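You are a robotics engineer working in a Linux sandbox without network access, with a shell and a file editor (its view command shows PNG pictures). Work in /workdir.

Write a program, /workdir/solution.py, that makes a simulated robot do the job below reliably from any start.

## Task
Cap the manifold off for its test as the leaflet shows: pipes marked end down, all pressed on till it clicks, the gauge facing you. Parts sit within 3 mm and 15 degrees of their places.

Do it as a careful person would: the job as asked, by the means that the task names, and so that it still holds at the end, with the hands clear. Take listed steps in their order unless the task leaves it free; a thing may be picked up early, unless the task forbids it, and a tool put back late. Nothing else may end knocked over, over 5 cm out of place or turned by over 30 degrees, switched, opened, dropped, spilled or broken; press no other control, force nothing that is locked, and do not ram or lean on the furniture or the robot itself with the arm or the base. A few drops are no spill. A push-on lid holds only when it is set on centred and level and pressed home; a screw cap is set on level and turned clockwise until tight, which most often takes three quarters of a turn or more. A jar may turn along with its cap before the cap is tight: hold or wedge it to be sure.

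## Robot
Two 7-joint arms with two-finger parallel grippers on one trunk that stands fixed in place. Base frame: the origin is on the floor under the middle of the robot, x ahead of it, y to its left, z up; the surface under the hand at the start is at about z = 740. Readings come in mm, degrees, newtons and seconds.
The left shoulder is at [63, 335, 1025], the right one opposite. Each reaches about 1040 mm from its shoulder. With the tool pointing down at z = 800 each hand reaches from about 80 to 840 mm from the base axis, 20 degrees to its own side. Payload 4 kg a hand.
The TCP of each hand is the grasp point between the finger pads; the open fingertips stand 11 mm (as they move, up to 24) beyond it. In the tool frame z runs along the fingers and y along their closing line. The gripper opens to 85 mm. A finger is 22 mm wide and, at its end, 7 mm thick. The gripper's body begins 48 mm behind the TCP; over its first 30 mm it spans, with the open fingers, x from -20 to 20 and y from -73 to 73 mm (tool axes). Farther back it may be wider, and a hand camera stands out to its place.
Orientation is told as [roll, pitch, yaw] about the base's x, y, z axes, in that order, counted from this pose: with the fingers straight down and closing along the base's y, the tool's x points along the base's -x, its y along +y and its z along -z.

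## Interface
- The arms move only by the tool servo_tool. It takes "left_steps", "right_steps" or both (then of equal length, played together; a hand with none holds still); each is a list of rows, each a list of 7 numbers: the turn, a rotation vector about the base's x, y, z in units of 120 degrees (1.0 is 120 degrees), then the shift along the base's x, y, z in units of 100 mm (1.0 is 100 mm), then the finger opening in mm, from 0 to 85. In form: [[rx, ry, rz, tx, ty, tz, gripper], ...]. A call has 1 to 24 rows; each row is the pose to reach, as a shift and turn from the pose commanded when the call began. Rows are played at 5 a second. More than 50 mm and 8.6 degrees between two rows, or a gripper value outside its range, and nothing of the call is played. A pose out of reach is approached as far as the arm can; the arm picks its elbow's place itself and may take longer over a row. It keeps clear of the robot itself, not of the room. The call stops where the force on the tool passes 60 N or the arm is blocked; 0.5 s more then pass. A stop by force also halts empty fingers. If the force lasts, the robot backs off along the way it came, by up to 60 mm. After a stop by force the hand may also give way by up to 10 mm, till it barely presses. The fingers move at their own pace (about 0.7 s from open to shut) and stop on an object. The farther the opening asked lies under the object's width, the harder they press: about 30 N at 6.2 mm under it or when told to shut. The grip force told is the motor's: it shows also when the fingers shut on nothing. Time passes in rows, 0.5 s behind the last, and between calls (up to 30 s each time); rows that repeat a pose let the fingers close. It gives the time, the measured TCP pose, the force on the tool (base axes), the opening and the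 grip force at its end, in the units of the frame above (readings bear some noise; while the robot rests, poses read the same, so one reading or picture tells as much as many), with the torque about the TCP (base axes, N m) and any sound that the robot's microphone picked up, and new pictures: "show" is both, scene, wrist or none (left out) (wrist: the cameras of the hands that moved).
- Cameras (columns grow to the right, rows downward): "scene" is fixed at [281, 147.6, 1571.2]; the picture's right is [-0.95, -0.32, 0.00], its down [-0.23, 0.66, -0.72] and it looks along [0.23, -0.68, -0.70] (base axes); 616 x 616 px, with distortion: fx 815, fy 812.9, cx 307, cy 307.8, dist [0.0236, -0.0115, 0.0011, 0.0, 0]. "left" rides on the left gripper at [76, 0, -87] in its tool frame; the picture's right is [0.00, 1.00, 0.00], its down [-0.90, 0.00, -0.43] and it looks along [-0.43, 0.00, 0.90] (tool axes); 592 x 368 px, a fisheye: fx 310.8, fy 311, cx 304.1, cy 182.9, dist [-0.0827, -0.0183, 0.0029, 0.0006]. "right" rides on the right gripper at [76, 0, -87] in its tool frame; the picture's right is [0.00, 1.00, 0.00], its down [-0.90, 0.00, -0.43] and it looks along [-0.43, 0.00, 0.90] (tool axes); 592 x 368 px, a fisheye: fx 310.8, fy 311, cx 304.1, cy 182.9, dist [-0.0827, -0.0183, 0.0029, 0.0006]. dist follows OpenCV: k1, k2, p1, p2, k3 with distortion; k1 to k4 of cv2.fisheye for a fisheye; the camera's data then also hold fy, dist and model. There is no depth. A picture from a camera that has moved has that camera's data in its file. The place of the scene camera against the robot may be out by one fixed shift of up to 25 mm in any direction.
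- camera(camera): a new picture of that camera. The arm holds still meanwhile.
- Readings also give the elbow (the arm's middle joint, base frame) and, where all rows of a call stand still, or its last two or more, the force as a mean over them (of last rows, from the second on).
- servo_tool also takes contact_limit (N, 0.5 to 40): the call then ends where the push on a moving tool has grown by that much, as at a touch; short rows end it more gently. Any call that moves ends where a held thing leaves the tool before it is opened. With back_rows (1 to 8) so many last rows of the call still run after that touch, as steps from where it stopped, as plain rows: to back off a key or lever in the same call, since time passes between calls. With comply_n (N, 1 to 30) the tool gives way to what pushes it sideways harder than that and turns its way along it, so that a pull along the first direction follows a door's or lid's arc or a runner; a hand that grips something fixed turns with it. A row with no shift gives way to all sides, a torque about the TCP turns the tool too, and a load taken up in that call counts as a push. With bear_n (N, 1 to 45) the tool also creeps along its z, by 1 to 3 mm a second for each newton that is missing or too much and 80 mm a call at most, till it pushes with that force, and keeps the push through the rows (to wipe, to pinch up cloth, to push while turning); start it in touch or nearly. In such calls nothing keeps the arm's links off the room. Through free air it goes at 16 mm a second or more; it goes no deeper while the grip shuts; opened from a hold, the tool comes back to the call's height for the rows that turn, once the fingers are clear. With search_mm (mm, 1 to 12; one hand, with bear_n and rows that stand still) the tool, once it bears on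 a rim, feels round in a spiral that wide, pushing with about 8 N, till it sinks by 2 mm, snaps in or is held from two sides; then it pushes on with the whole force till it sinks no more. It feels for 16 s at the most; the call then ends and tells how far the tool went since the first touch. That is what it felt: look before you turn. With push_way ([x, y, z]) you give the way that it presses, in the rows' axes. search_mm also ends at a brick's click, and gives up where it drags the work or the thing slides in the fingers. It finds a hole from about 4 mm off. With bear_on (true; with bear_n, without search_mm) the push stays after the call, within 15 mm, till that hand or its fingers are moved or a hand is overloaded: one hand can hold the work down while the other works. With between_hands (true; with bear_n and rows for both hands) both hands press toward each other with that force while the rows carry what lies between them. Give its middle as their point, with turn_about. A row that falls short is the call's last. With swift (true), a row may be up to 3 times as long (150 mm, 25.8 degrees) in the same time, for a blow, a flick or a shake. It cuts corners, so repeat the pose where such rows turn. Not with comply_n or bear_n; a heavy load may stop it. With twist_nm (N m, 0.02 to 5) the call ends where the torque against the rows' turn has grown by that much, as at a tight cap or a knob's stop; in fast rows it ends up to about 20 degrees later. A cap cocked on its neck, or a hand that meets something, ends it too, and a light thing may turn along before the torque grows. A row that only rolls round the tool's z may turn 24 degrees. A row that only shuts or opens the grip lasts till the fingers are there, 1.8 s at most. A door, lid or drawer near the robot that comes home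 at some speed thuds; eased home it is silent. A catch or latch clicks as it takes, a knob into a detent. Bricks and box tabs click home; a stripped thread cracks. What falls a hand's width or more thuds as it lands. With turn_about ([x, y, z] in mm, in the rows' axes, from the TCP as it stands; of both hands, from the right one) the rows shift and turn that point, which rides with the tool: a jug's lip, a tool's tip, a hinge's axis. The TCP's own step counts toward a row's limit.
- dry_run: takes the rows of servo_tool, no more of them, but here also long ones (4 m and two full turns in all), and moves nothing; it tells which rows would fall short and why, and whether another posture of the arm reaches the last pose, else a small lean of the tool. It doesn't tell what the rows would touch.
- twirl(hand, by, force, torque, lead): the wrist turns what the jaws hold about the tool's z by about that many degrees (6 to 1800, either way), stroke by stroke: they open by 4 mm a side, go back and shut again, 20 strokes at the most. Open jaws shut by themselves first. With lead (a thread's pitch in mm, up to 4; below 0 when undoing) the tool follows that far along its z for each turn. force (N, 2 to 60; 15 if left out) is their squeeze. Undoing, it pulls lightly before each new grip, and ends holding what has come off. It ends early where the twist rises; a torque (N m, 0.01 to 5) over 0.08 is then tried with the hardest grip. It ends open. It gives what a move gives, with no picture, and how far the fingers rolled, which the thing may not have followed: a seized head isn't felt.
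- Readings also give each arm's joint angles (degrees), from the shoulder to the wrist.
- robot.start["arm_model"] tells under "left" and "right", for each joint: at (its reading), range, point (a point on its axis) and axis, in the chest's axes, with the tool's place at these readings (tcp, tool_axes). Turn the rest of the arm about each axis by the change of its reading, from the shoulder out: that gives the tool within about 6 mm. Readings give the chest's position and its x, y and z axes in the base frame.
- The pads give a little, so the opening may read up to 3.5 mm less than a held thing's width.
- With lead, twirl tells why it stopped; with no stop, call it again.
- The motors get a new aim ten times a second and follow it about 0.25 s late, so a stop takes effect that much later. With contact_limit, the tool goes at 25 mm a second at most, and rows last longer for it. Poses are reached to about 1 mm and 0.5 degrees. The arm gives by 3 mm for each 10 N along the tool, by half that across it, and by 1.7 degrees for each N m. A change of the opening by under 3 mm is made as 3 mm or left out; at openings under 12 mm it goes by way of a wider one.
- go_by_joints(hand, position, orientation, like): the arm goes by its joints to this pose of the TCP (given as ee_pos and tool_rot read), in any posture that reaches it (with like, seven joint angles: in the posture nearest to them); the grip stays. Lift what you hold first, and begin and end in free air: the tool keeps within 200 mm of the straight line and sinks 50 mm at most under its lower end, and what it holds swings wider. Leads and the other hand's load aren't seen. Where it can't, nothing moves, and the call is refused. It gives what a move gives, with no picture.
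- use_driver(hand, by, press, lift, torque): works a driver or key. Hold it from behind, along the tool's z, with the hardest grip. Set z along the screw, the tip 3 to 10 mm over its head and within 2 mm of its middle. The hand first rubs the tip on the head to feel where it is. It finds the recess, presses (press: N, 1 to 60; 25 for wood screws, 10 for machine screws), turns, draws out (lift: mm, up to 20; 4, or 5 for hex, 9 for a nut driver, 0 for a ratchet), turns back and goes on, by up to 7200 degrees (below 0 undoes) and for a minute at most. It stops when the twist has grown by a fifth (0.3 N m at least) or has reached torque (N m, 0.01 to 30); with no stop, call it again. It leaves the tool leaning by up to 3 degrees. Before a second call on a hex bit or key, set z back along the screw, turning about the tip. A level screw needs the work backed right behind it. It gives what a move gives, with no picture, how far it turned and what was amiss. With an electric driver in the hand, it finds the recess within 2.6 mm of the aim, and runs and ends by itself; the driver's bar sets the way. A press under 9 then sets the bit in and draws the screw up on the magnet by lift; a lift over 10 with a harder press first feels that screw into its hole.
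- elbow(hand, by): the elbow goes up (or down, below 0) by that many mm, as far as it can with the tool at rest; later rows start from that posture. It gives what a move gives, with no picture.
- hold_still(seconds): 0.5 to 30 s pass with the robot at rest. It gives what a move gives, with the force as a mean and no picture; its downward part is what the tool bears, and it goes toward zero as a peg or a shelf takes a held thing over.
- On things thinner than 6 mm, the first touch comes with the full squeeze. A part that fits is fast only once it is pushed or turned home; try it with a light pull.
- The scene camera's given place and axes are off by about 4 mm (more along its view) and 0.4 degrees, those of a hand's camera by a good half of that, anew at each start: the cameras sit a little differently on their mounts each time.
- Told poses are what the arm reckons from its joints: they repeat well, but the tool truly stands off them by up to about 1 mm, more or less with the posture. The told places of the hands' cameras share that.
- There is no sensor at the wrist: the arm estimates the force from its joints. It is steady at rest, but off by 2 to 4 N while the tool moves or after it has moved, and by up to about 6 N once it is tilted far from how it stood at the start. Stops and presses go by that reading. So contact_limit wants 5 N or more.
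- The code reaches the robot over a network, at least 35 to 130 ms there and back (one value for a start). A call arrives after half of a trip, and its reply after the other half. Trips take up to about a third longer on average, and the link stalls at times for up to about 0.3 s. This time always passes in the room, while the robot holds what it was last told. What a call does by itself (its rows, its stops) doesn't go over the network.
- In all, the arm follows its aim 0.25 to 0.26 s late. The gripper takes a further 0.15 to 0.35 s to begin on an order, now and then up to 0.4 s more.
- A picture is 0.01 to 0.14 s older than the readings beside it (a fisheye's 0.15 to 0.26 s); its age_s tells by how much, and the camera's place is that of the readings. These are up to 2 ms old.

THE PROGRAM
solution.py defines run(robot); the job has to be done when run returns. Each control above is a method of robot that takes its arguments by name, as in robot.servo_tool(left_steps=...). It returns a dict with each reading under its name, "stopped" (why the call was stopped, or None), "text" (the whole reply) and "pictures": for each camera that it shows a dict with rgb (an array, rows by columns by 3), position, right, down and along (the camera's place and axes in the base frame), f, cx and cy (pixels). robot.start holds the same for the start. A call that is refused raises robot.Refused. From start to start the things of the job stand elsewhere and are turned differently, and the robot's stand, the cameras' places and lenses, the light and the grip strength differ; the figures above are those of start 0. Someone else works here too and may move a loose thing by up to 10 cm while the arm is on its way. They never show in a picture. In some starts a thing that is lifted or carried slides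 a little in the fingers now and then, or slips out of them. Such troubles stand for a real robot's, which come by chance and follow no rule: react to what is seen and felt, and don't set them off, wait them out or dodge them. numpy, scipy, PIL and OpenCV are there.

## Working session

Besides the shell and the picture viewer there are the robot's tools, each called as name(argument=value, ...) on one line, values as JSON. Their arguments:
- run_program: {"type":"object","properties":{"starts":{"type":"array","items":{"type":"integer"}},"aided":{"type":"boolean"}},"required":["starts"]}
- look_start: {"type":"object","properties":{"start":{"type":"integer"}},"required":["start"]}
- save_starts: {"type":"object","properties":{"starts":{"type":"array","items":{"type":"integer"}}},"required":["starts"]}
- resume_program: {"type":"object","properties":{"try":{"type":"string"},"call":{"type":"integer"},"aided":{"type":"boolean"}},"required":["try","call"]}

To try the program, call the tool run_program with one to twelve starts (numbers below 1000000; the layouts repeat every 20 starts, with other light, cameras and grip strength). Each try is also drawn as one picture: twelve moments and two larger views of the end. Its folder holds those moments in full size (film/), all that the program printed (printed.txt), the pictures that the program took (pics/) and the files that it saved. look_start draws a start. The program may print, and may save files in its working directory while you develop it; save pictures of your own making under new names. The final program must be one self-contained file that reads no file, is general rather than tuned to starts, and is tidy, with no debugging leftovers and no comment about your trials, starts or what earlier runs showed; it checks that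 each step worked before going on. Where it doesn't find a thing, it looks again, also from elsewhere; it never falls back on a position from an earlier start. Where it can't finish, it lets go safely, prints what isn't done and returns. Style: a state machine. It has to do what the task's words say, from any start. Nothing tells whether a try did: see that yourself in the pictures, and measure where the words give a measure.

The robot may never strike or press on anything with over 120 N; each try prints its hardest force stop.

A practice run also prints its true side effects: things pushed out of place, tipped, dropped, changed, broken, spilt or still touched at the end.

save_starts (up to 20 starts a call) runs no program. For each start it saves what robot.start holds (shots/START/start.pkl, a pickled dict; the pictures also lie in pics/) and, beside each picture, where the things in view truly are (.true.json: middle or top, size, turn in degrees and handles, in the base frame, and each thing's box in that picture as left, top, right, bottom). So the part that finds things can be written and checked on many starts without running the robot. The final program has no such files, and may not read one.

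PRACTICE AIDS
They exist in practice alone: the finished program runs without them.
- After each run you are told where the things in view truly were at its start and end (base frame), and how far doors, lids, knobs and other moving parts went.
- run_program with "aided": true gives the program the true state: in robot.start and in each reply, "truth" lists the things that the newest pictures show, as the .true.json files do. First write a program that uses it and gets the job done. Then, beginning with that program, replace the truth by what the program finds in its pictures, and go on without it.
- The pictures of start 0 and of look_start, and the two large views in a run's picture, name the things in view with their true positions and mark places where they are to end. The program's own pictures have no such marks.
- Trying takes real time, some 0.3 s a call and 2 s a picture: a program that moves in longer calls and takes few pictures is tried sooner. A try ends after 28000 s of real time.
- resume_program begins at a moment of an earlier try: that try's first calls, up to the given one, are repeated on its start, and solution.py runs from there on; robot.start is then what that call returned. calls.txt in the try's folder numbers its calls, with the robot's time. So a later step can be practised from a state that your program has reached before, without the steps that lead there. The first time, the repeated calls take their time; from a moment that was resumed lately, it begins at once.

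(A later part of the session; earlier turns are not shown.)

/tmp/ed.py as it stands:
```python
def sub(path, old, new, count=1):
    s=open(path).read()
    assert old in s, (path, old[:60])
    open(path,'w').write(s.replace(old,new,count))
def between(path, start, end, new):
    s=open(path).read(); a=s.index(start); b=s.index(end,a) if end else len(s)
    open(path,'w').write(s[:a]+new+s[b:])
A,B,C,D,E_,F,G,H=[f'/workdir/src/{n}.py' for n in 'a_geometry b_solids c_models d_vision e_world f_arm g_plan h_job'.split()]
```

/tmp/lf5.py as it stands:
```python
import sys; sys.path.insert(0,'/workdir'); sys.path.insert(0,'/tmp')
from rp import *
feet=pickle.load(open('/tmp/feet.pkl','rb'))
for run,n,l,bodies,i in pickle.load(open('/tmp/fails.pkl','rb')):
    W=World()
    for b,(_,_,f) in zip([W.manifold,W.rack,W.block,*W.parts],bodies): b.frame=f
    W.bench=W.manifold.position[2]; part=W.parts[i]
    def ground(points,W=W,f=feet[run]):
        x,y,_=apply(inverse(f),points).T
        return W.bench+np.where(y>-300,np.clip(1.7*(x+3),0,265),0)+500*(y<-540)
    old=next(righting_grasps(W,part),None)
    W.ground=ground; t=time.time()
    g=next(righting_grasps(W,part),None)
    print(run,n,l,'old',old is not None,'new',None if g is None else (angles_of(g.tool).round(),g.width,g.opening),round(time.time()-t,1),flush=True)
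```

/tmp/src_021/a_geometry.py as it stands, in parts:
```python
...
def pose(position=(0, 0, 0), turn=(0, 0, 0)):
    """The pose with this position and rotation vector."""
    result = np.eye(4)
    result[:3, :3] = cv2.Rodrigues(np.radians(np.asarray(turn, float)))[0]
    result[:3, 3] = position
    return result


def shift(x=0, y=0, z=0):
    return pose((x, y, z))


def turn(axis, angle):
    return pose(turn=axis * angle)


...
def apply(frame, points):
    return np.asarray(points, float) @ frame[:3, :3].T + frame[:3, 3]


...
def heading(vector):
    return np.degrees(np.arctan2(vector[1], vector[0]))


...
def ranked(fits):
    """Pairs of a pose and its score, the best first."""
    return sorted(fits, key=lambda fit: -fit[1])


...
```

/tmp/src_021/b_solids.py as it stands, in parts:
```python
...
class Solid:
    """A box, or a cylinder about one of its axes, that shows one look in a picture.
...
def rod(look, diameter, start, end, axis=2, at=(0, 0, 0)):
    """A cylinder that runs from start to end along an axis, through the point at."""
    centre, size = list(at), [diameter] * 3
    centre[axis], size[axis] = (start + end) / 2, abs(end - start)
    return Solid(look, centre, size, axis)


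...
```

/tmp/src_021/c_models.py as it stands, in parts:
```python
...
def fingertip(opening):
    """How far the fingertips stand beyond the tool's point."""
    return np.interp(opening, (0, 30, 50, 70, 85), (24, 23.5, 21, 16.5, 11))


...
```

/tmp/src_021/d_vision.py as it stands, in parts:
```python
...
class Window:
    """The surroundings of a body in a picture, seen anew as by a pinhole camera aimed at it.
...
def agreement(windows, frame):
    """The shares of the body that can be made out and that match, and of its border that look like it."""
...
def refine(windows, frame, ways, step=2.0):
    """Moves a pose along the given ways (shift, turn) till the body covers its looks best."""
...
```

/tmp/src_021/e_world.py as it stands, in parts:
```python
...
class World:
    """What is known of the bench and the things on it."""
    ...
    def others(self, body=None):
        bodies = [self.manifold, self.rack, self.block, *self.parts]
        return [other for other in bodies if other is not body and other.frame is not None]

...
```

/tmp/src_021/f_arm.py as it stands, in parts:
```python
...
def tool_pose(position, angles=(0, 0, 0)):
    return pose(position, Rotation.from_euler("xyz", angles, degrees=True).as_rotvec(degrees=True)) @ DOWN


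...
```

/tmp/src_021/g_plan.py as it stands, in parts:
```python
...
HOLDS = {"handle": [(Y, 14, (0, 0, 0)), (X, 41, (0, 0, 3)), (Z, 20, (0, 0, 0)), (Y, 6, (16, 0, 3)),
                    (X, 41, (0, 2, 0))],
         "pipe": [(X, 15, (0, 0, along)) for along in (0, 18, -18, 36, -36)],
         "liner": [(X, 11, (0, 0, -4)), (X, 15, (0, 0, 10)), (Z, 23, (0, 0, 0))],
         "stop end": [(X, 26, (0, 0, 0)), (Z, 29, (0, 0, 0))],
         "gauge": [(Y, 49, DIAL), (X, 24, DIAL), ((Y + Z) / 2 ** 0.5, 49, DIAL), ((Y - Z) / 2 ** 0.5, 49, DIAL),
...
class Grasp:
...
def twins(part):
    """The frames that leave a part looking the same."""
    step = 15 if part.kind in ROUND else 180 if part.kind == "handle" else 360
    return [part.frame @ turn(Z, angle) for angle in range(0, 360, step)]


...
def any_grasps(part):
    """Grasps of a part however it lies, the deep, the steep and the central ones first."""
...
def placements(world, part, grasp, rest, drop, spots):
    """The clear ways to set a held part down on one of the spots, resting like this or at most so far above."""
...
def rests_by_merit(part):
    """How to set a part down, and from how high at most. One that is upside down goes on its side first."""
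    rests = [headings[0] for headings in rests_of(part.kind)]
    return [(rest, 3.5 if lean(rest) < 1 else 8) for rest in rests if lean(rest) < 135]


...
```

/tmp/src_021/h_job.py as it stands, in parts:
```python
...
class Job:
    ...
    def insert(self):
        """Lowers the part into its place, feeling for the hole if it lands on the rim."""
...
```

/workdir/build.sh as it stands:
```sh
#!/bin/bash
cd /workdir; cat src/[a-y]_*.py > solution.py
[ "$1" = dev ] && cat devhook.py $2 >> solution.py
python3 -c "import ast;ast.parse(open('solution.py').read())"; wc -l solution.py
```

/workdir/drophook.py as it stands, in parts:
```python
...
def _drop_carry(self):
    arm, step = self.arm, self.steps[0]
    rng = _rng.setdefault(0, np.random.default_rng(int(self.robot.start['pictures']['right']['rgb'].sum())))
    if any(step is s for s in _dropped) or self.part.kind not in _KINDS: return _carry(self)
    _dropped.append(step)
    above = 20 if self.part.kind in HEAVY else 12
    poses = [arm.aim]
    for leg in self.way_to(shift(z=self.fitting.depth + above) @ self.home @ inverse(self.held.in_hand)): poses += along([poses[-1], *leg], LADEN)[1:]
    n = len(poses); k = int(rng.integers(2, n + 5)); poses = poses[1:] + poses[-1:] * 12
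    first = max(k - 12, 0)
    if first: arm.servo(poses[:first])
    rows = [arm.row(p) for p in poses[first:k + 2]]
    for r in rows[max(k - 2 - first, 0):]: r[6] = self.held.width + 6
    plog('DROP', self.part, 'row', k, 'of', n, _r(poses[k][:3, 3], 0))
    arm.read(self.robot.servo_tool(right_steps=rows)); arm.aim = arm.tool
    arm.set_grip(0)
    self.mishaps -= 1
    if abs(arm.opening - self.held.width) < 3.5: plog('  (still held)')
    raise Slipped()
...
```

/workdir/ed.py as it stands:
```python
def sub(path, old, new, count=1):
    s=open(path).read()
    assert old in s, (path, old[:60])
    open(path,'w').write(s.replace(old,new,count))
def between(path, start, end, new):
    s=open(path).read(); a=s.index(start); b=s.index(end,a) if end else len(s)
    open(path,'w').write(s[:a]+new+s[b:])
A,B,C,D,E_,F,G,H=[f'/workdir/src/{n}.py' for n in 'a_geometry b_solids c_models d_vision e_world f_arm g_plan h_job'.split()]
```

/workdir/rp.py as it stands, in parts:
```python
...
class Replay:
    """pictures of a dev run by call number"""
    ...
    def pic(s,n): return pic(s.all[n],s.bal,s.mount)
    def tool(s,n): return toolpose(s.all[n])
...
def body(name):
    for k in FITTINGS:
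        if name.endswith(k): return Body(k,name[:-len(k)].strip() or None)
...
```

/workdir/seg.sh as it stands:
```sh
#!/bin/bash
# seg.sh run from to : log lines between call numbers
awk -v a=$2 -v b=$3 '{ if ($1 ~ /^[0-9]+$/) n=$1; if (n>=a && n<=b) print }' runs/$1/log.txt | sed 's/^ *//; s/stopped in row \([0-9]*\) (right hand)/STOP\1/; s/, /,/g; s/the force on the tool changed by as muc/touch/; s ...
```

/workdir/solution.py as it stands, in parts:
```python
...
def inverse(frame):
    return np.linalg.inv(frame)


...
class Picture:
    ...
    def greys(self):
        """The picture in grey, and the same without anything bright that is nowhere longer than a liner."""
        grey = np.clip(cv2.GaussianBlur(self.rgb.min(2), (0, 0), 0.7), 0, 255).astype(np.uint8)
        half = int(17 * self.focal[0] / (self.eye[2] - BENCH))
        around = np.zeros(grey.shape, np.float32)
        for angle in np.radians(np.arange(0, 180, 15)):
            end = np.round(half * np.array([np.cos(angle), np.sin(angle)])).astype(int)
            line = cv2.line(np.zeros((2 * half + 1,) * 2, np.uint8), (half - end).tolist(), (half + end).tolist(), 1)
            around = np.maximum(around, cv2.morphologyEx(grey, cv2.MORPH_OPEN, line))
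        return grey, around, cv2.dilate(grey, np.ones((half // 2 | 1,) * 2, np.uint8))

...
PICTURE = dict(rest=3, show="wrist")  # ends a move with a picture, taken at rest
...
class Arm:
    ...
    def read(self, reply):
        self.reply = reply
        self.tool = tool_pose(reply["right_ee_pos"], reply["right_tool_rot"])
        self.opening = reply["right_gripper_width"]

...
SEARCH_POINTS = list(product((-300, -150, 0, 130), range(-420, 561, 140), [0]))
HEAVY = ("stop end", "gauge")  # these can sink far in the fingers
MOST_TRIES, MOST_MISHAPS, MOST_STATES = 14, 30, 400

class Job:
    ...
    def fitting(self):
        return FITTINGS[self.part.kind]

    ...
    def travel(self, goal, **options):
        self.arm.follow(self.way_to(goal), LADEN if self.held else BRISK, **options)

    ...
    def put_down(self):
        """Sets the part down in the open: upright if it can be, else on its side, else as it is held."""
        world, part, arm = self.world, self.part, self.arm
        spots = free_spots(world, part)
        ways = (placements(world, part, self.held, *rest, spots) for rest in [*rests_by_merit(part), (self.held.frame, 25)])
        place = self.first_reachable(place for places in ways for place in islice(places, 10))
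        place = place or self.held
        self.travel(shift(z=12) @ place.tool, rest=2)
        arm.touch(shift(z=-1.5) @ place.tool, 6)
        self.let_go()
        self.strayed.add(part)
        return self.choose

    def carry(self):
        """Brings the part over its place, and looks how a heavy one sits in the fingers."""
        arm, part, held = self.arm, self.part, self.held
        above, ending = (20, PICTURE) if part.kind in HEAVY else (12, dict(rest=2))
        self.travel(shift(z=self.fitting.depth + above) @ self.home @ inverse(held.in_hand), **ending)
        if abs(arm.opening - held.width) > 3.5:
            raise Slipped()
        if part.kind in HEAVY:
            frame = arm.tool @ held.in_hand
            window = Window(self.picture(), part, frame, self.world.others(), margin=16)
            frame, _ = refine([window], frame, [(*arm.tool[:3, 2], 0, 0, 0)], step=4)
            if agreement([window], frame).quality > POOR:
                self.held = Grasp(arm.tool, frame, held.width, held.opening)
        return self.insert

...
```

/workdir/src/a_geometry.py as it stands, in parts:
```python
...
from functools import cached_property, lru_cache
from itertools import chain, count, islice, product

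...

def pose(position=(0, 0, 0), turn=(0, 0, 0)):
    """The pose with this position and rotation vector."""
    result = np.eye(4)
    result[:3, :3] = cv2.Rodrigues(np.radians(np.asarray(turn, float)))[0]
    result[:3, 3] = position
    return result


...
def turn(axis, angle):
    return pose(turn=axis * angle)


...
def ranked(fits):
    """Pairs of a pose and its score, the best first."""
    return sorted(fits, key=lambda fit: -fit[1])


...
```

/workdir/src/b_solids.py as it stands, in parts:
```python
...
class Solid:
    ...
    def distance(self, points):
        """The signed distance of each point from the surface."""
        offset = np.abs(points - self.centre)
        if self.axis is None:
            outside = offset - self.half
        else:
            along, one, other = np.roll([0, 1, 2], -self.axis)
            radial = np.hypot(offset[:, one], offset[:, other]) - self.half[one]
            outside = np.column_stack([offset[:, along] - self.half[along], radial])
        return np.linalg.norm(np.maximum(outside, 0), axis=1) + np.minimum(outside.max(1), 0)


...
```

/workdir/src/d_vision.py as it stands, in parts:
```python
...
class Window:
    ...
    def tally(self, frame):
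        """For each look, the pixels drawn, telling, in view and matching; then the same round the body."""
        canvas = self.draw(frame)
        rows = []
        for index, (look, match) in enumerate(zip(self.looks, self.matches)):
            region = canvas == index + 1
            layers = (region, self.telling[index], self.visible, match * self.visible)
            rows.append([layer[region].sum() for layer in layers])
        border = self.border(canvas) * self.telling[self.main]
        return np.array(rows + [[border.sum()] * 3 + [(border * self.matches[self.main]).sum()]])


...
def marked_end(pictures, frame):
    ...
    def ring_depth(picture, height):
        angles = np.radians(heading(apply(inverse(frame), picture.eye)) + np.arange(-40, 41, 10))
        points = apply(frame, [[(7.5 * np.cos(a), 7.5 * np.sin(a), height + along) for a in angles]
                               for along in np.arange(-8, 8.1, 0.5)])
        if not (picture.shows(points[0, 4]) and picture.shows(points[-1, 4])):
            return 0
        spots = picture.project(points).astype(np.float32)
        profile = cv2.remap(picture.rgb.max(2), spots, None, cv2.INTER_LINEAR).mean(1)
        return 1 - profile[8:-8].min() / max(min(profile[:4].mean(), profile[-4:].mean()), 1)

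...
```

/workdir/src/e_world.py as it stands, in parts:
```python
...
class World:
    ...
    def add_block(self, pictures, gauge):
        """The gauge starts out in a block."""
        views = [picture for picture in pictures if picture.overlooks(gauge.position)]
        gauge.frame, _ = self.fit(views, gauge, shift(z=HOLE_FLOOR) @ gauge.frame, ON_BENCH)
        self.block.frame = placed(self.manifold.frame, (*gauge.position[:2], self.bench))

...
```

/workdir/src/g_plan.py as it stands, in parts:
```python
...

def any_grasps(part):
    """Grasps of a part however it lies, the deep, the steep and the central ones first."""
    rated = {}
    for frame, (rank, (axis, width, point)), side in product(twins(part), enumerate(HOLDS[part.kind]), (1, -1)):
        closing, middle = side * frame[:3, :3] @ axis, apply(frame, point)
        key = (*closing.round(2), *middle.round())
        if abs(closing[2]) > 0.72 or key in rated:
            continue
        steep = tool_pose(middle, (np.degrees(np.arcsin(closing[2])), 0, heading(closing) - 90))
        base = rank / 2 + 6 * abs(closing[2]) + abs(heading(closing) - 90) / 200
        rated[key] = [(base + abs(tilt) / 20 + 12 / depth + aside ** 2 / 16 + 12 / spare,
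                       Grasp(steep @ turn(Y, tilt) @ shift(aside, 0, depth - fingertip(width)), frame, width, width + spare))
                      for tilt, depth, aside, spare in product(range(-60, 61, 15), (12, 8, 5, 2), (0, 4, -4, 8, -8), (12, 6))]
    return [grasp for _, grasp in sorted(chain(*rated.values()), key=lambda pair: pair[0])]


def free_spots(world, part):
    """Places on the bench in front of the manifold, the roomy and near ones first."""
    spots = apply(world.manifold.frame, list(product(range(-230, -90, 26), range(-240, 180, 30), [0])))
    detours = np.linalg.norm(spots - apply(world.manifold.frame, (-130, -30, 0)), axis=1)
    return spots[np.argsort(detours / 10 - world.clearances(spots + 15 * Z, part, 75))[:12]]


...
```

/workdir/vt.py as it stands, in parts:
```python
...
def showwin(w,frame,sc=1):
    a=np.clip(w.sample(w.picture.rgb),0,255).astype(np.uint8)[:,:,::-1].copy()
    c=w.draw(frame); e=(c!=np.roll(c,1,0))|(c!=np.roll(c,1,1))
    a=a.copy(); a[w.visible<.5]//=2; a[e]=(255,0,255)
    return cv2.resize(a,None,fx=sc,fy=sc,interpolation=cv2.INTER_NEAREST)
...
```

```bash
cd /workdir; ./seg.sh 021_start39 96 128 190; echo; ./seg.sh 021_start44 78 106 190
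```

```text
96 4  [610.6,-285.2,861.3] [0,0,0.1] F [-0,0,0] w 30.8 t 173.2  
97 13 contact_limit=8 [610.1,-284.9,813.1] [0,0.1,0.1] F [-0,-1,-0] w 30.8 t 176.4  
98 2  [610.1,-284.9,813.2] [0,0.1,0.1] F [-0,-1,-0] w 15.2 t 177.8  
in hand [-0.7,0,23.9]
CARRY blue pipe
99 19  [632.4,-651.9,896.9] [0,0.1,0.1] F [0,1,-1] w 15.2 t 182.4  
in hand [-0.7,0,23.9]
INSERT blue pipe
100 8 contact_limit=9 [632.4,-652.2,882.5] [0.1,0,0.1] F [-2,0,0] w 15.2 t 184.4 STOP7: touch 
101 5 bear_n=9 search_mm=4 [633.9,-653,882.1] [0,-0.7,0.3] F [1,0,4] w 15.2 t 201.6  the right tool went since the first touch: [1.6,-0.5,-0.5]
102 1  [632.3,-652.9,888.5] [0.2,-0.1,0.2] F [1,2,-2] w 15.2 t 202.4  
103 6 contact_limit=9 [632,-653.2,882.2] [0.3,-0.1,0.1] F [0,1,0] w 15.2 t 204 STOP5: touch 
104 5 bear_n=9 search_mm=7 [634.2,-651.9,881.4] [-0.3,-0.5,0.4] F [1,-0,6] w 15.2 t 221.2  the right tool went since the first touch: [2,1.4,-0.4]
105 1  [632.4,-651.4,888.5] [-0.3,-0.1,0.3] F [-1,-3,-2] w 15.2 t 222  
PUT_DOWN blue pipe
107 19  [457.9,-631.7,856.4] [-0.2,0.3,140.4] F [-1,-1,-2] w 15.2 t 226.8  
108 4  [457.8,-635.1,824.4] [-0.2,0.2,140.3] F [-3,1,9] w 15.2 t 228.2  
109 5 contact_limit=6 [457.9,-635.2,824.5] [-0.1,0.2,140.3] F [-1,0,0] w 15.2 t 229.2 STOP2: touch 
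110 2  [457.9,-635.2,824.4] [-0.1,0.1,140.3] F [-1,0,-1] w 27.2 t 230.6  
111 4  [457.9,-634.5,880.4] [-0.1,0.2,140.3] F [-1,1,-0] w 27.2 t 232  
LOCATE blue pipe
113 19  [510,-635,882.7] [-0.1,0,0.5] F [-2,-1,0] w 84.8 t 236.7  
114 4 show=wrist [509.8,-635,883] [-0.1,0,0.6] F [-2,-0,0] w 84.8 t 238.1  
116 8 show=wrist [414.5,-635.1,883.1] [-0.1,0,0.6] F [0,0,1] w 84.8 t 240.5  
118 17 show=wrist [457.3,-678.2,883.2] [-0.1,0.1,90.4] F [-1,1,0] w 84.8 t 244.8  
120 17 show=wrist [500.5,-635.2,883.6] [0,0,-179.4] F [-2,0,-2] w 84.8 t 249  
agree examine [1,0.94,0.01] [455.9,-633.1,783.3]
TRUTH []
at [455.9,-633.1,783.3] lean 0 hd 0 -> grasp
cpu 2.9
GRASP blue pipe
122 19  [466,-633.7,870.6] [0,0.1,39.5] F [-1,-1,-1] w 30.8 t 257  
123 9 show=wrist [455.7,-633.2,860.9] [-0.2,-0.1,0.5] F [-1,-1,-1] w 30.8 t 259.4  
agree grasp [1,0.97,0] [456.1,-633.3,783.3]
124 4  [455.9,-633.4,854.8] [-0.2,-0.1,0.5] F [-2,-0,-0] w 30.8 t 260.8  
125 13 contact_limit=8 [456,-633.1,806.4] [-0.1,0,0.5] F [-1,-0,-2] w 30.8 t 264  
126 2  [456,-633.1,806.4] [-0.1,0,0.5] F [-1,-0,-2] w 15.6 t 265.6  
in hand [-0.1,-0,23.1]
CARRY blue pipe
127 12  [633.4,-652.7,896.4] [-0.1,0,0.5] F [-1,0,-2] w 15.6 t 268.7  
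in hand [-0.1,-0,23.1]
INSERT blue pipe
128 8 contact_limit=9 [633.1,-652.3,864.9] [-0.1,0,0.5] F [-2,-1,-1] w 15.6 t 270.9  

78 7 show=wrist [490.9,-720.4,796.2] [0,0.1,-7.9] F [0,-0,-1] w 29.9 t 136.7  
agree grasp [1,0.96,0] [490.7,-720,750.8]
79 4  [491,-720.4,789.7] [0,0.1,-7.9] F [-1,-1,1] w 29.9 t 138.1  
80 6 contact_limit=8 [491.2,-719.8,767.7] [0,0.1,-7.9] F [-1,-1,0] w 29.9 t 139.9  
81 2  [491.1,-719.7,767.5] [0,0.1,-7.9] F [-1,-0,0] w 13.9 t 141.4  
in hand [0.3,0,16.7]
CARRY red handle
82 15  [583.9,-487.3,850.9] [0,0,-0.1] F [-1,0,-0] w 13.9 t 145.2  
in hand [0.3,0,16.7]
INSERT red handle
83 6 contact_limit=9 [583,-487.6,834.1] [0,-0.1,-0.1] F [-3,0,8] w 13.9 t 146.9  
84 5 bear_n=9 search_mm=4 [582.5,-487.5,834.1] [-0.4,-1.1,-0.6] F [-6,-1,8] w 13.9 t 163.7  the right tool went since the first touch: [-0.5,0.1,-0.1]
85 1  [583.8,-486.1,842.2] [-0.3,-1.3,-0.5] F [-2,-0,1] w 13.9 t 164.4  
86 4  [584,-486.4,842] [0,-0.2,0] F [-2,-1,1] w 13.9 t 165.8  
87 4  [584,-486.3,842.1] [0.1,-0.2,0] F [-2,-1,1] w 13.9 t 167.1  
88 4 contact_limit=9 [584.1,-486.6,841.8] [0,-0.1,0] F [-3,-1,1] w 13.9 t 168.3 STOP3: touch 
89 5 bear_n=9 search_mm=7 [582.8,-488.2,834.2] [0.4,-0.3,0.1] F [-3,1,1] w 13.9 t 172.5 STOP5: it sank and bears again,or is held fro the right tool went since the first touch: [-1.2,-1.7,-7
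90 1  [582.3,-488.3,846.2] [0.4,-0.3,0.1] F [-1,-0,-0] w 13.9 t 173.2  
PUT_DOWN red handle
92 13  [457.1,-634.8,778.9] [0.4,-0.4,-40.1] F [-1,-0,1] w 13.9 t 176.8  
93 4 contact_limit=6 [456.9,-634.5,770.9] [0.4,-0.4,-40] F [-1,0,0] w 13.9 t 178.4 STOP4: touch 
94 2  [456.9,-634.5,770.9] [0.4,-0.4,-40] F [-1,-0,-0] w 26.5 t 179.7  
95 2  [457,-634.7,801.3] [0.4,-0.5,-40] F [-1,-0,-2] w 26.5 t 180.7  
LOCATE red handle
97 11 show=wrist [508.5,-634.9,836.9] [0.3,-0.3,0.2] F [-0,0,1] w 85.3 t 183.6  
99 8 show=wrist [413.6,-634.8,837.2] [0.3,-0.3,0.2] F [-2,1,-1] w 85.3 t 185.9  
101 17 show=wrist [456.7,-678,837.1] [0.4,-0.4,90.2] F [-1,-1,-1] w 85.3 t 190.2  
103 17 show=wrist [499.3,-635.2,836.6] [0.4,-0.3,-179.9] F [-2,-2,-1] w 85.3 t 194.4  
agree examine [1,0.9,0] [457.4,-634.6,750.8]
TRUTH []
at [457.4,-634.6,750.8] lean 0 hd -40 -> grasp
cpu 4.5
GRASP red handle
105 19  [471.6,-635.1,816] [0.1,-0.4,38.9] F [-1,0,-0] w 29.9 t 204.5  
106 14 show=wrist [457.3,-635.3,795.7] [0.2,-0.4,-39.8] F [-0,-0,-0] w 29.9 t 207.8  
agree grasp [1,0.95,0] [457.2,-634.6,750.8]
```

```bash
cd /workdir; cat > endviews.py <<'E'
import sys,glob,cv2,numpy as np
tiles=[]
for d in sorted(glob.glob(f'runs/{sys.argv[1]}_start*'),key=lambda d:int(d.split('start')[1])):
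    im=cv2.imread(d+'/film.png'); h,w=im.shape[:2]
    if len(sys.argv)>2: print(im.shape, cv2.imread(sorted(glob.glob(d+'/film/*'))[-1]).shape); break
E
python3 endviews.py 021 x
```

```text
(1000, 1280, 3) (400, 640, 3)
```

View /workdir/runs/021_start36/film.png

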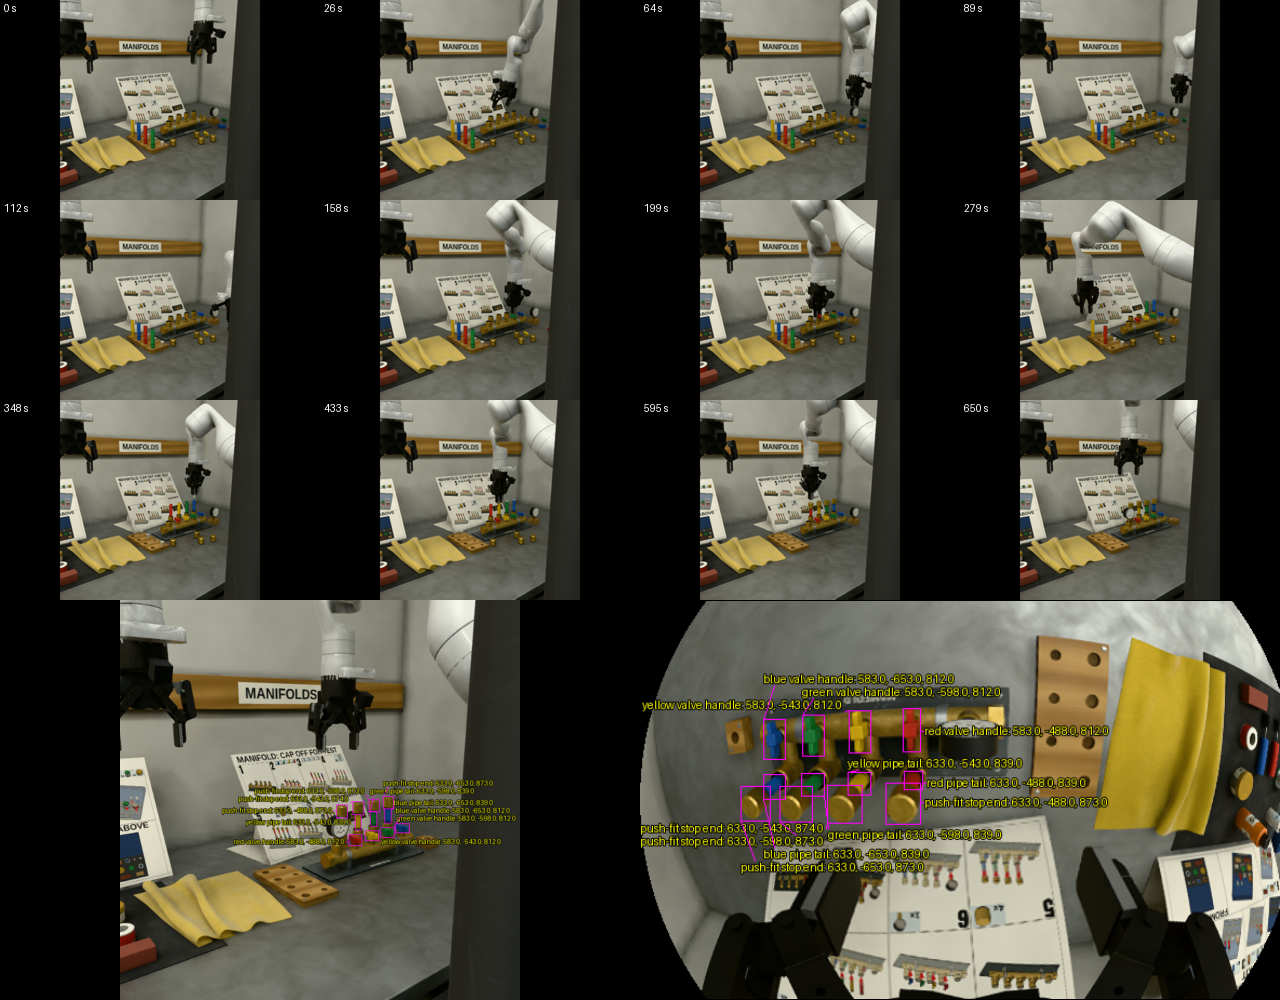

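```bash
cd /workdir; cat > /tmp/pipe_in_hand.py <<'E'
import sys; sys.path.insert(0,'/workdir')
from rp import *
tiles=[]
for d in sorted(glob.glob('/workdir/runs/015_start*'))[:6]:
    run=d.split('/')[-1]
    try: R=Replay(run)
    except Exception as e: print(run,e); continue
    for n,s,p in R.shots:
        if s=='CARRY' and 'pipe' in p and R.all[n]['right_gripper_width']>10:
            W=World(); W.manifold.frame=R.manifold; part=body(p); tool=R.tool(n); P=R.pic(n); res=[]
            tr=[t['centre'] for t in R.all[n].get('truth') or [] if 'centre' in t and p in t['name']]
            for off in (0,10,18):
                f=shift(*tool[:3,3])@shift(z=-24+off)
                w=Window(P,part,f,W.others(),margin=22)
                g,_=refine([w],f,[(*tool[:3,2],0,0,0)],step=4)
                res.append((round(tool[2,3]-g[2,3],1),round(float(agreement([w],g).quality),2)))
            print(run,n,p,round(tool[2,3]),[round(tool[2,3]-t[2],1) for t in tr],[(float(a),b) for a,b in res]); tiles.append(cv2.resize(showwin(w,g),(200,260)))
while len(tiles)%8: tiles.append(0*tiles[0])
cv2.imwrite('/workdir/v/pih.png',np.vstack([np.hstack(tiles[i:i+8]) for i in range(0,min(len(tiles),16),8)]))
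E
python3 /tmp/pipe_in_hand.py
```

```text
015_start0 87 blue pipe 904 [np.float64(23.8)] [(24.1, 0.94), (24.1, 0.94), (23.7, 0.93)]
015_start0 107 green pipe 906 [np.float64(23.5)] [(24.5, 0.9), (24.6, 0.9), (24.6, 0.9)]
015_start0 123 yellow pipe 906 [np.float64(24.9)] [(26.1, 0.83), (26.1, 0.84), (26.0, 0.0)]
015_start0 140 red pipe 905 [np.float64(24.2)] [(25.5, 0.96), (25.2, 0.96), (25.2, 0.96)]
015_start10 93 blue pipe 904 [np.float64(21.3)] [(23.1, 0.86), (23.2, 0.87), (23.2, 0.87)]
015_start10 109 green pipe 904 [np.float64(23.2)] [(36.0, 0.88), (25.6, 0.86), (25.7, 0.86)]
015_start10 126 yellow pipe 904 [np.float64(24.4)] [(37.1, 0.89), (37.0, 0.0), (37.1, 0.0)]
015_start10 142 red pipe 905 [np.float64(23.9)] [(24.9, 0.88), (24.7, 0.89), (24.6, 0.89)]
015_start12 96 blue pipe 904 [np.float64(23.4)] [(25.4, 0.96), (25.2, 0.96), (25.2, 0.96)]
015_start12 115 green pipe 906 [np.float64(25.0)] [(25.6, 0.93), (25.5, 0.93), (25.5, 0.93)]
015_start12 132 yellow pipe 904 [np.float64(23.9)] [(36.7, 0.86), (25.6, 0.84), (25.2, 0.0)]
015_start12 147 red pipe 904 [np.float64(23.9)] [(24.4, 0.9), (24.4, 0.9), (24.4, 0.91)]
015_start13 94 blue pipe 906 [np.float64(24.5)] [(25.5, 0.93), (25.5, 0.93), (25.5, 0.93)]
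015_start13 112 green pipe 904 [np.float64(23.9)] [(24.0, 0.9), (23.9, 0.9), (23.9, 0.9)]
015_start13 131 yellow pipe 904 [np.float64(24.1)] [(35.6, 0.81), (35.7, 0.0), (35.6, 0.0)]
015_start13 148 red pipe 904 [np.float64(24.2)] [(24.4, 0.93), (24.2, 0.93), (24.5, 0.93)]
015_start16 115 blue pipe 903 [np.float64(21.3)] [(22.0, 0.91), (22.1, 0.91), (22.0, 0.92)]
015_start16 131 green pipe 905 [np.float64(24.3)] [(24.4, 0.91), (24.5, 0.91), (24.6, 0.91)]
015_start16 147 yellow pipe 906 [np.float64(24.0)] [(24.1, 0.79), (24.2, 0.8), (24.4, 0.0)]
015_start16 164 red pipe 905 [np.float64(23.8)] [(24.9, 0.93), (24.7, 0.93), (24.9, 0.93)]
```

View /workdir/v/pih.png

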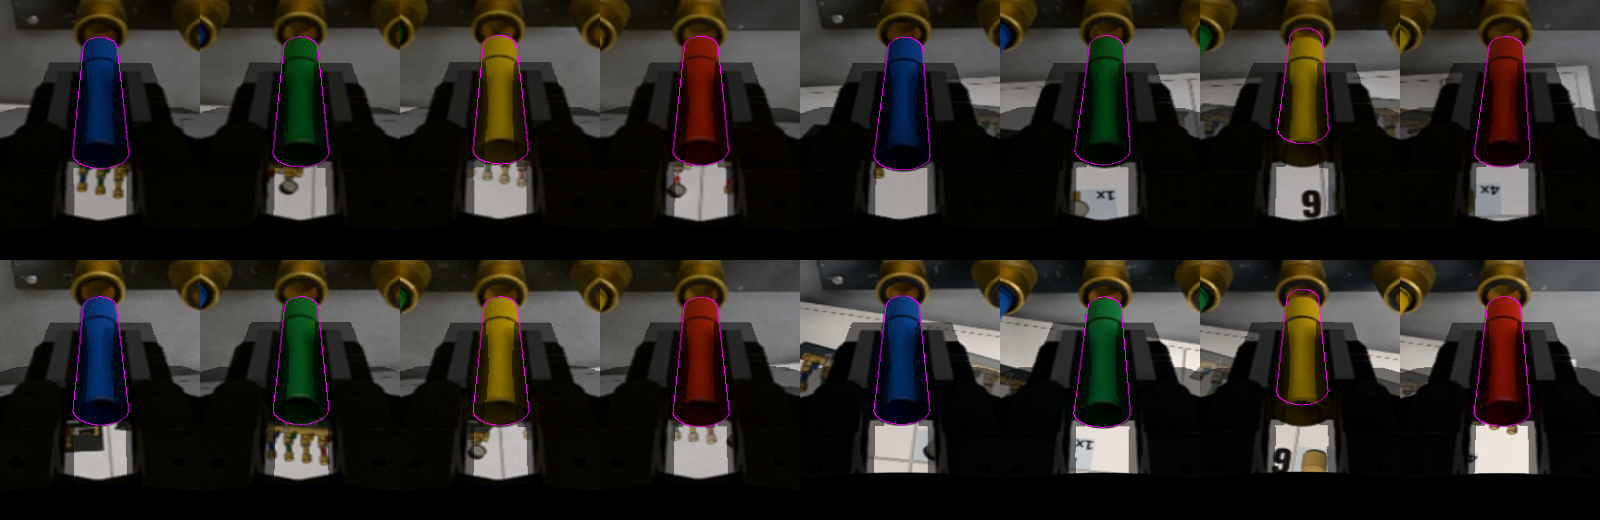

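```bash
cd /workdir; grep -c Traceback runs/01[6-9]_*/log.txt runs/021_*/log.txt | grep -v ":0"; awk '/^[A-Z_]+ /{st=$0} /heard/{match($0,/heard.*/); print st, "|", $1, $3, substr($0,RSTART,110)}' runs/021_start46/log.txt
```

```text
runs/019_start109/log.txt:1
PRESS blue handle | 43 bear_n=36 heard: snap
PRESS green handle | 58 bear_n=36 heard: snap
PRESS yellow handle | 73 bear_n=36 heard: snap
PRESS red handle | 89 bear_n=36 heard: snap
PRESS blue pipe | 106 bear_n=36 heard: snap
PRESS green pipe | 122 bear_n=36 heard: snap
PRESS yellow pipe | 139 bear_n=36 heard: snap
PRESS red pipe | 158 bear_n=36 heard: snap
INSERT liner | 169 bear_n=9 heard: pop
INSERT liner | 170 [634.7, heard: snap
INSERT liner | 189 contact_limit=9 heard: pop
INSERT liner | 190 [632.1, heard: snap
INSERT liner | 209 contact_limit=9 heard: pop
INSERT liner | 210 [631.1, heard: snap
INSERT stop end | 249 contact_limit=9 heard: pop
PRESS stop end | 255 contact_limit=8 heard: snap
PRESS stop end | 256 bear_n=36 heard: snap
PRESS stop end | 257 [631.3, heard: pop
PRESS stop end | 261 bear_n=41 heard: snap
PRESS stop end | 281 bear_n=36 heard: snap
PRESS stop end | 295 contact_limit=8 heard: snap
PRESS stop end | 311 bear_n=36 heard: snap
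PRESS gauge | 329 bear_n=36 heard: snap
```

```bash
cd /workdir; grep -A14 Traceback runs/019_start109/log.txt | tail -8; ./seg.sh 021_start46 166 174 170;  ./seg.sh 021_start46 246 264 170; ./seg.sh 021_start46 290 298 170
```

```text
    out = f(self)
  File "solution.py", line 1459, in right
    grasp = self.first_reachable(righting_grasps(self.world, self.part))
  File "solution.py", line 1302, in first_reachable
    if self.arm.can_follow([*self.way_to(grasp.backed(42)), [grasp.tool]]):
       ~~~~~~~~~~~~~~~~~~~^^^^^^^^^^^^^^^^^^^^^^^^^^^^^^^^^^^^^^^^^^^^^^^^
  File "solution.py", line 1002, in can_follow
    return "fall short" not in self.robot.dry_run(right_steps=[self.row(each) for each in poses[1:]])["text"]
166 2  [558.9,-333,784.6] [0.1,0,0] F [0,1,2] w 14.8 t 295.8  
in hand [0.5,0,26.8]
CARRY liner
167 18  [634.3,-652.3,932] [0.1,0,0] F [-1,-1,0] w 14.8 t 300.2  
in hand [0.5,0,26.8]
INSERT liner
168 6 contact_limit=9 [634,-652.8,918.6] [0.2,0.1,0] F [-2,0,3] w 14.8 t 302 STOP6: touch 
169 5 bear_n=9 search_mm=4 [634.7,-652.9,904.6] [-0.1,-0.3,0] F [-0,1,1] w 14.8 t 304.9 STOP5: it sank and bears again,or is held fro the right tool went since the first 
170 2  [634.7,-652.9,904.6] [-0.1,-0.3,0] F [-0,1,0] w 27.6 t 306.3  heard: snap
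171 2  [634.5,-653.1,926.2] [-0.1,-0.3,0] F [-2,0,-1] w 27.6 t 307.3  
PRESS liner
172 2  [634.5,-653.1,926.1] [-0.1,-0.3,0] F [-2,0,-1] w 0 t 308.9  
173 4  [634.5,-653.1,926.1] [-0.1,-0.3,0] F [-2,0,-1] w 0 t 310.2  
174 4  [634.5,-653.1,926.1] [-0.1,-0.3,0] F [-2,0,-1] w 0 t 311.6  
246 14 show=wrist [630.5,-652.6,930.6] [0.7,0.9,0] F [-0,-0,0] w 25.6 t 433.6  
in hand [-1.6,0,13.4]
INSERT stop end
247 4  [630.5,-652.5,930.5] [0.7,0.9,0] F [-0,-0,0] w 25.6 t 435  
248 4  [630.5,-652.6,930.5] [0.7,0.9,0] F [-0,-0,-0] w 25.6 t 436.4  
249 11 contact_limit=9 [630.7,-652.4,890.5] [0.7,0.8,0] F [-1,-2,1] w 25.6 t 439.2  heard: pop
250 2  [630.8,-652.3,890.5] [0.7,0.9,0] F [-1,-2,1] w 37.9 t 440.7  
251 3  [630.6,-652.7,928.3] [0.6,0.9,0] F [-0,-1,-1] w 37.9 t 441.9  
PRESS stop end
252 2  [630.4,-652.6,927.3] [0.6,0.9,0] F [-0,-1,-0] w 0 t 443.5  
253 4  [631.8,-652.7,927] [0.6,0.9,0] F [-1,-1,-0] w 0 t 444.9  
254 4  [631.8,-652.7,927.1] [0.6,0.9,0] F [-1,-1,-0] w 0 t 446.2  
255 7 contact_limit=8 [632.2,-652.8,913.3] [0.5,0.6,0] F [0,-1,2] w 0 t 448.4 STOP7: touch heard: snap
256 7 bear_n=36 [633.5,-652.6,912.7] [0,-0.1,0.1] F [-6,3,35] w 0 t 450.4  heard: snap
257 4  [631.3,-652.1,934.4] [0.6,0.8,0] F [-0,-0,-1] w 0 t 451.8  heard: pop
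258 4  [633.9,-652.2,934.8] [0.6,0.7,0] F [-1,0,-1] w 0 t 453.2  
259 4  [633.9,-652.2,935] [0.6,0.7,0] F [-1,0,-1] w 0 t 454.5  
260 8 contact_limit=8 [633.9,-652.5,913.2] [0.5,0.5,0.1] F [-1,-1,2] w 0 t 456.8 STOP8: touch 
261 7 bear_n=41 [633.7,-652.7,913] [0.2,0,0.1] F [-8,4,41] w 0 t 458.8  heard: snap
262 4  [632.7,-651.7,930.9] [0.8,0.8,0.1] F [0,-0,-1] w 0 t 460.1  
done 9 9
LOCATE stop end
264 11 show=wrist [487,-504.1,838.2] [0.8,0.8,0.1] F [1,-1,0] w 41.5 t 463.9  
agree examine [1,0.96,0] [434.4,-505,754.8]
at [434.4,-505,754.8] lean 0 hd 0 -> grasp
GRASP stop end
290 15 show=wrist [632.8,-541.6,929.6] [-0.2,0,0] F [-1,-1,-1] w 25.6 t 509.5  
in hand [-0.4,-0,12.5]
INSERT stop end
291 11 contact_limit=9 [632.3,-541.6,888.8] [-0.2,0,0] F [2,-1,0] w 25.6 t 512.3  
292 2  [632.3,-541.6,888.8] [-0.2,0,0] F [2,-1,1] w 37.9 t 513.7  
293 3  [631.9,-542.4,927.9] [-0.2,0,-0.1] F [1,-1,-2] w 37.9 t 514.9  
PRESS stop end
294 2  [632.8,-541.9,927.5] [-0.2,0,-0.1] F [1,-2,-1] w 0 t 516.4  
295 7 contact_limit=8 [633.2,-542.2,913.1] [-0.1,0,0] F [0,-1,2] w 0 t 518.4 STOP7: touch heard: snap
296 7 bear_n=36 [633.5,-542.4,913] [-0.4,-0.3,0] F [-8,3,36] w 0 t 520.4  
297 4  [632.8,-542,937.8] [-0.2,-0.1,-0.1] F [0,-1,-2] w 0 t 521.7  
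done 11 11
LOCATE stop end
```

```bash
cd /workdir; python3 - <<'E'
from ed import *
sub(H,'''        above, ending = (20, PICTURE) if part.kind in HEAVY else (12, dict(rest=2))
        self.travel(shift(z=self.fitting.depth + above) @ self.home @ inverse(held.in_hand), **ending)
''','''        above = shift(z=self.fitting.depth + SAG) @ self.home @ inverse(held.in_hand)
        self.travel(above, **(PICTURE if part.kind in HEAVY else dict(rest=2)))
''')
sub(H,'''HEAVY = ("stop end", "gauge")  # these can sink far in the fingers
''','''SAG = 20  # how far a part may slide down in the fingers
HEAVY = ("stop end", "gauge")  # the parts for which that is looked at
''')
sub(H,'''self.travel(shift(z=12) @ place.tool, rest=2)''','''self.travel(shift(z=SAG + 3) @ place.tool, rest=2)''')
sub(D,'''        """The picture in grey, and the same without anything bright that is nowhere longer than a liner."""''','''        """The picture in grey, the same without bright things shorter than a liner, and its local peaks."""''')
E
sed -i 's/above = 20 if self.part.kind in HEAVY else 12/above = SAG/' drophook.py
./build.sh; cat > lint.py <<'E'
import ast,re,collections
src=open('/workdir/solution.py').read(); tree=ast.parse(src)
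names=collections.Counter(re.findall(r'[A-Za-z_]\w*',re.sub(r'(?s)""".*?"""|#[^\n]*','',src)))
for node in ast.walk(tree):
    if isinstance(node,(ast.FunctionDef,ast.ClassDef)) and names[node.name]<2 and not node.name.startswith('__'): print('unused def',node.name)
    if isinstance(node,ast.FunctionDef):
        stored={n.id for n in ast.walk(node) if isinstance(n,ast.Name) and isinstance(n.ctx,ast.Store)}|{a.arg for a in node.args.args}
        loaded={n.id for n in ast.walk(node) if isinstance(n,ast.Name) and isinstance(n.ctx,ast.Load)}
        for n in stored-loaded-{'_','self'}: print('unused local',node.name,n)
        tops={n.name for n in tree.body if isinstance(n,(ast.FunctionDef,ast.ClassDef))}
        for n in stored&tops: print('shadows',node.name,n)
    if isinstance(node,ast.Attribute) and isinstance(node.ctx,ast.Store) and names[node.attr]<2: print('unused attr',node.attr)
for node in tree.body:
    if isinstance(node,(ast.Import,ast.ImportFrom)):
        for a in node.names:
            if names[a.asname or a.name]<2: print('unused import',a.name)
    if isinstance(node,ast.Assign):
        for n in ast.walk(node):
            if isinstance(n,ast.Name) and isinstance(n.ctx,ast.Store) and names[n.id]<2: print('unused const',n.id)
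for i,l in enumerate(src.split('\n'),1):
    if len(l)>120 or l!=l.rstrip(): print(i,len(l),l.strip()[:140])
print([src[:m.start()].count('\n')+1 for m in re.finditer(r'\n\n\n\n',src)])
E
python3 lint.py
```

```text
1614 solution.py
shadows pose turn
shadows marked_end along
shadows distance along
unused local tally look
shadows ring_depth along
157 121 Solid("steel", (0, 83 * end, 20), (26, 12, 32)), rod("steel", 35, 76 * end, 90 * end, axis=1, at=bar)]
213 122 return [tilt @ turn(Z, angle) for tilt in tilts for angle in range(0, {"handle": 180, "gauge": 360}.get(kind, 1), 30)]
285 125 return np.array(list(product((-11, 0, 11), (-opening / 2 - 7, opening / 2 + 7), fingertip(opening) - np.array((0, 16)))))
1149 125 Grasp(steep @ turn(Y, tilt) @ shift(aside, 0, depth - fingertip(width)), frame, width, width + spare))
1150 126 for tilt, depth, aside, spare in product(range(-60, 61, 15), (12, 8, 5, 2), (0, 4, -4, 8, -8), (12, 6))]
1509 124 ways = (placements(world, part, self.held, *rest, spots) for rest in [*rests_by_merit(part), (self.held.frame, 25)])
[]
```

```bash
cd /workdir; python3 - <<'E'
from ed import *
sub(A,'''def pose(position=(0, 0, 0), turn=(0, 0, 0)):''','''def pose(position=(0, 0, 0), rotation=(0, 0, 0)):''')
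sub(A,'np.radians(np.asarray(turn, float))','np.radians(np.asarray(rotation, float))')
for p in (A,B,C,D,E_,F,G,H):
    s=open(p).read(); open(p,'w').write(s.replace('pose(turn=','pose(rotation='))
sub(B,'''            along, one, other = np.roll([0, 1, 2], -self.axis)
            radial = np.hypot(offset[:, one], offset[:, other]) - self.half[one]
            outside = np.column_stack([offset[:, along] - self.half[along], radial])''','''            axis, one, other = np.roll([0, 1, 2], -self.axis)
            radial = np.hypot(offset[:, one], offset[:, other]) - self.half[one]
            outside = np.column_stack([offset[:, axis] - self.half[axis], radial])''')
sub(D,'''height + along) for a in angles]
                               for along in np.arange(-8, 8.1, 0.5)])''','''height + offset) for a in angles]
                               for offset in np.arange(-8, 8.1, 0.5)])''')
sub(D,'''        for index, (look, match) in enumerate(zip(self.looks, self.matches)):
            region = canvas == index + 1
            layers = (region, self.telling[index], self.visible, match * self.visible)''','''        for number, (telling, match) in enumerate(zip(self.telling, self.matches), 1):
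            region = canvas == number
            layers = (region, telling, self.visible, match * self.visible)''')
sub(C,'''                   Solid("steel", (0, 83 * end, 20), (26, 12, 32)), rod("steel", 35, 76 * end, 90 * end, axis=1, at=bar)]''','''                   Solid("steel", (0, 83 * end, 20), (26, 12, 32)),
                   rod("steel", 35, 76 * end, 90 * end, axis=1, at=bar)]''')
sub(C,'''    return [tilt @ turn(Z, angle) for tilt in tilts for angle in range(0, {"handle": 180, "gauge": 360}.get(kind, 1), 30)]''','''    spins = range(0, {"handle": 180, "gauge": 360}.get(kind, 1), 30)
    return [tilt @ turn(Z, spin) for tilt in tilts for spin in spins]''')
sub(C,'''    return np.array(list(product((-11, 0, 11), (-opening / 2 - 7, opening / 2 + 7), fingertip(opening) - np.array((0, 16)))))''','''    tip, outer = fingertip(opening), opening / 2 + 7
    return np.array(list(product((-11, 0, 11), (-outer, outer), (tip, tip - 16))))''')
between(G,'def any_grasps','def free_spots','''def any_grasps(part):
    """Grasps of a part however it lies, the deep, the steep and the central ones first."""
    rated, covered = [], set()
    for frame, (rank, (axis, width, point)), side in product(twins(part), enumerate(HOLDS[part.kind]), (1, -1)):
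        closing, middle = side * frame[:3, :3] @ axis, apply(frame, point)
        key = (*closing.round(2), *middle.round())
        if abs(closing[2]) > 0.72 or key in covered:
            continue
        covered.add(key)
        steep = tool_pose(middle, (np.degrees(np.arcsin(closing[2])), 0, heading(closing) - 90))
        base = rank / 2 + 6 * abs(closing[2]) + abs(heading(closing) - 90) / 200
        for tilt, depth, aside, spare in product(range(-60, 61, 15), (12, 8, 5, 2), (0, 4, -4, 8, -8), (12, 6)):
            tool = steep @ turn(Y, tilt) @ shift(aside, 0, depth - fingertip(width))
            cost = base + abs(tilt) / 20 + 12 / depth + aside ** 2 / 16 + 12 / spare
            rated.append((Grasp(tool, frame, width, width + spare), -cost))
    return [grasp for grasp, _ in ranked(rated)]


''')
sub(A,'from itertools import chain, count, islice, product','from itertools import count, islice, product')
sub(A,'Pairs of a pose and its score, the best first.','Pairs of a candidate and its score, the best first.')
sub(H,'''        ways = (placements(world, part, self.held, *rest, spots) for rest in [*rests_by_merit(part), (self.held.frame, 25)])
''','''        rests = [*rests_by_merit(part), (self.held.frame, 25)]
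        ways = (placements(world, part, self.held, *rest, spots) for rest in rests)
''')
sub(E_,'The gauge starts out in a block.','The gauge comes standing in a block.')
E
./build.sh; python3 lint.py; python3 -W ignore /tmp/lf5.py | cut -c1-140 | head -8; ./build.sh dev
```

```text
1620 solution.py
[]
019_start102 731 FAILED liner [605.0, -489.0, 796.0] old False new None 0.9
019_start102 882 FAILED stop end [623.0, -571.0, 759.0] old False new None 4.7
019_start106 621 FAILED liner [693.0, -629.0, 744.0] old False new None 0.4
019_start106 728 FAILED liner [679.0, -511.0, 746.0] old False new (array([-13.,  -3., 193.]), 15, 21) 0.9
019_start106 766 FAILED liner [629.0, -366.0, 747.0] old False new None 0.5
019_start106 817 FAILED stop end [612.0, -564.0, 760.0] old False new None 1.9
019_start106 936 FAILED stop end [700.0, -471.0, 754.0] old False new (array([ -0.,  -0., -22.]), 29, 41) 0.3
019_start107 694 FAILED red pipe [755.0, -469.0, 749.0] old False new (array([ 25., -17., 236.]), 15, 27) 0.9
1686 solution.py
```

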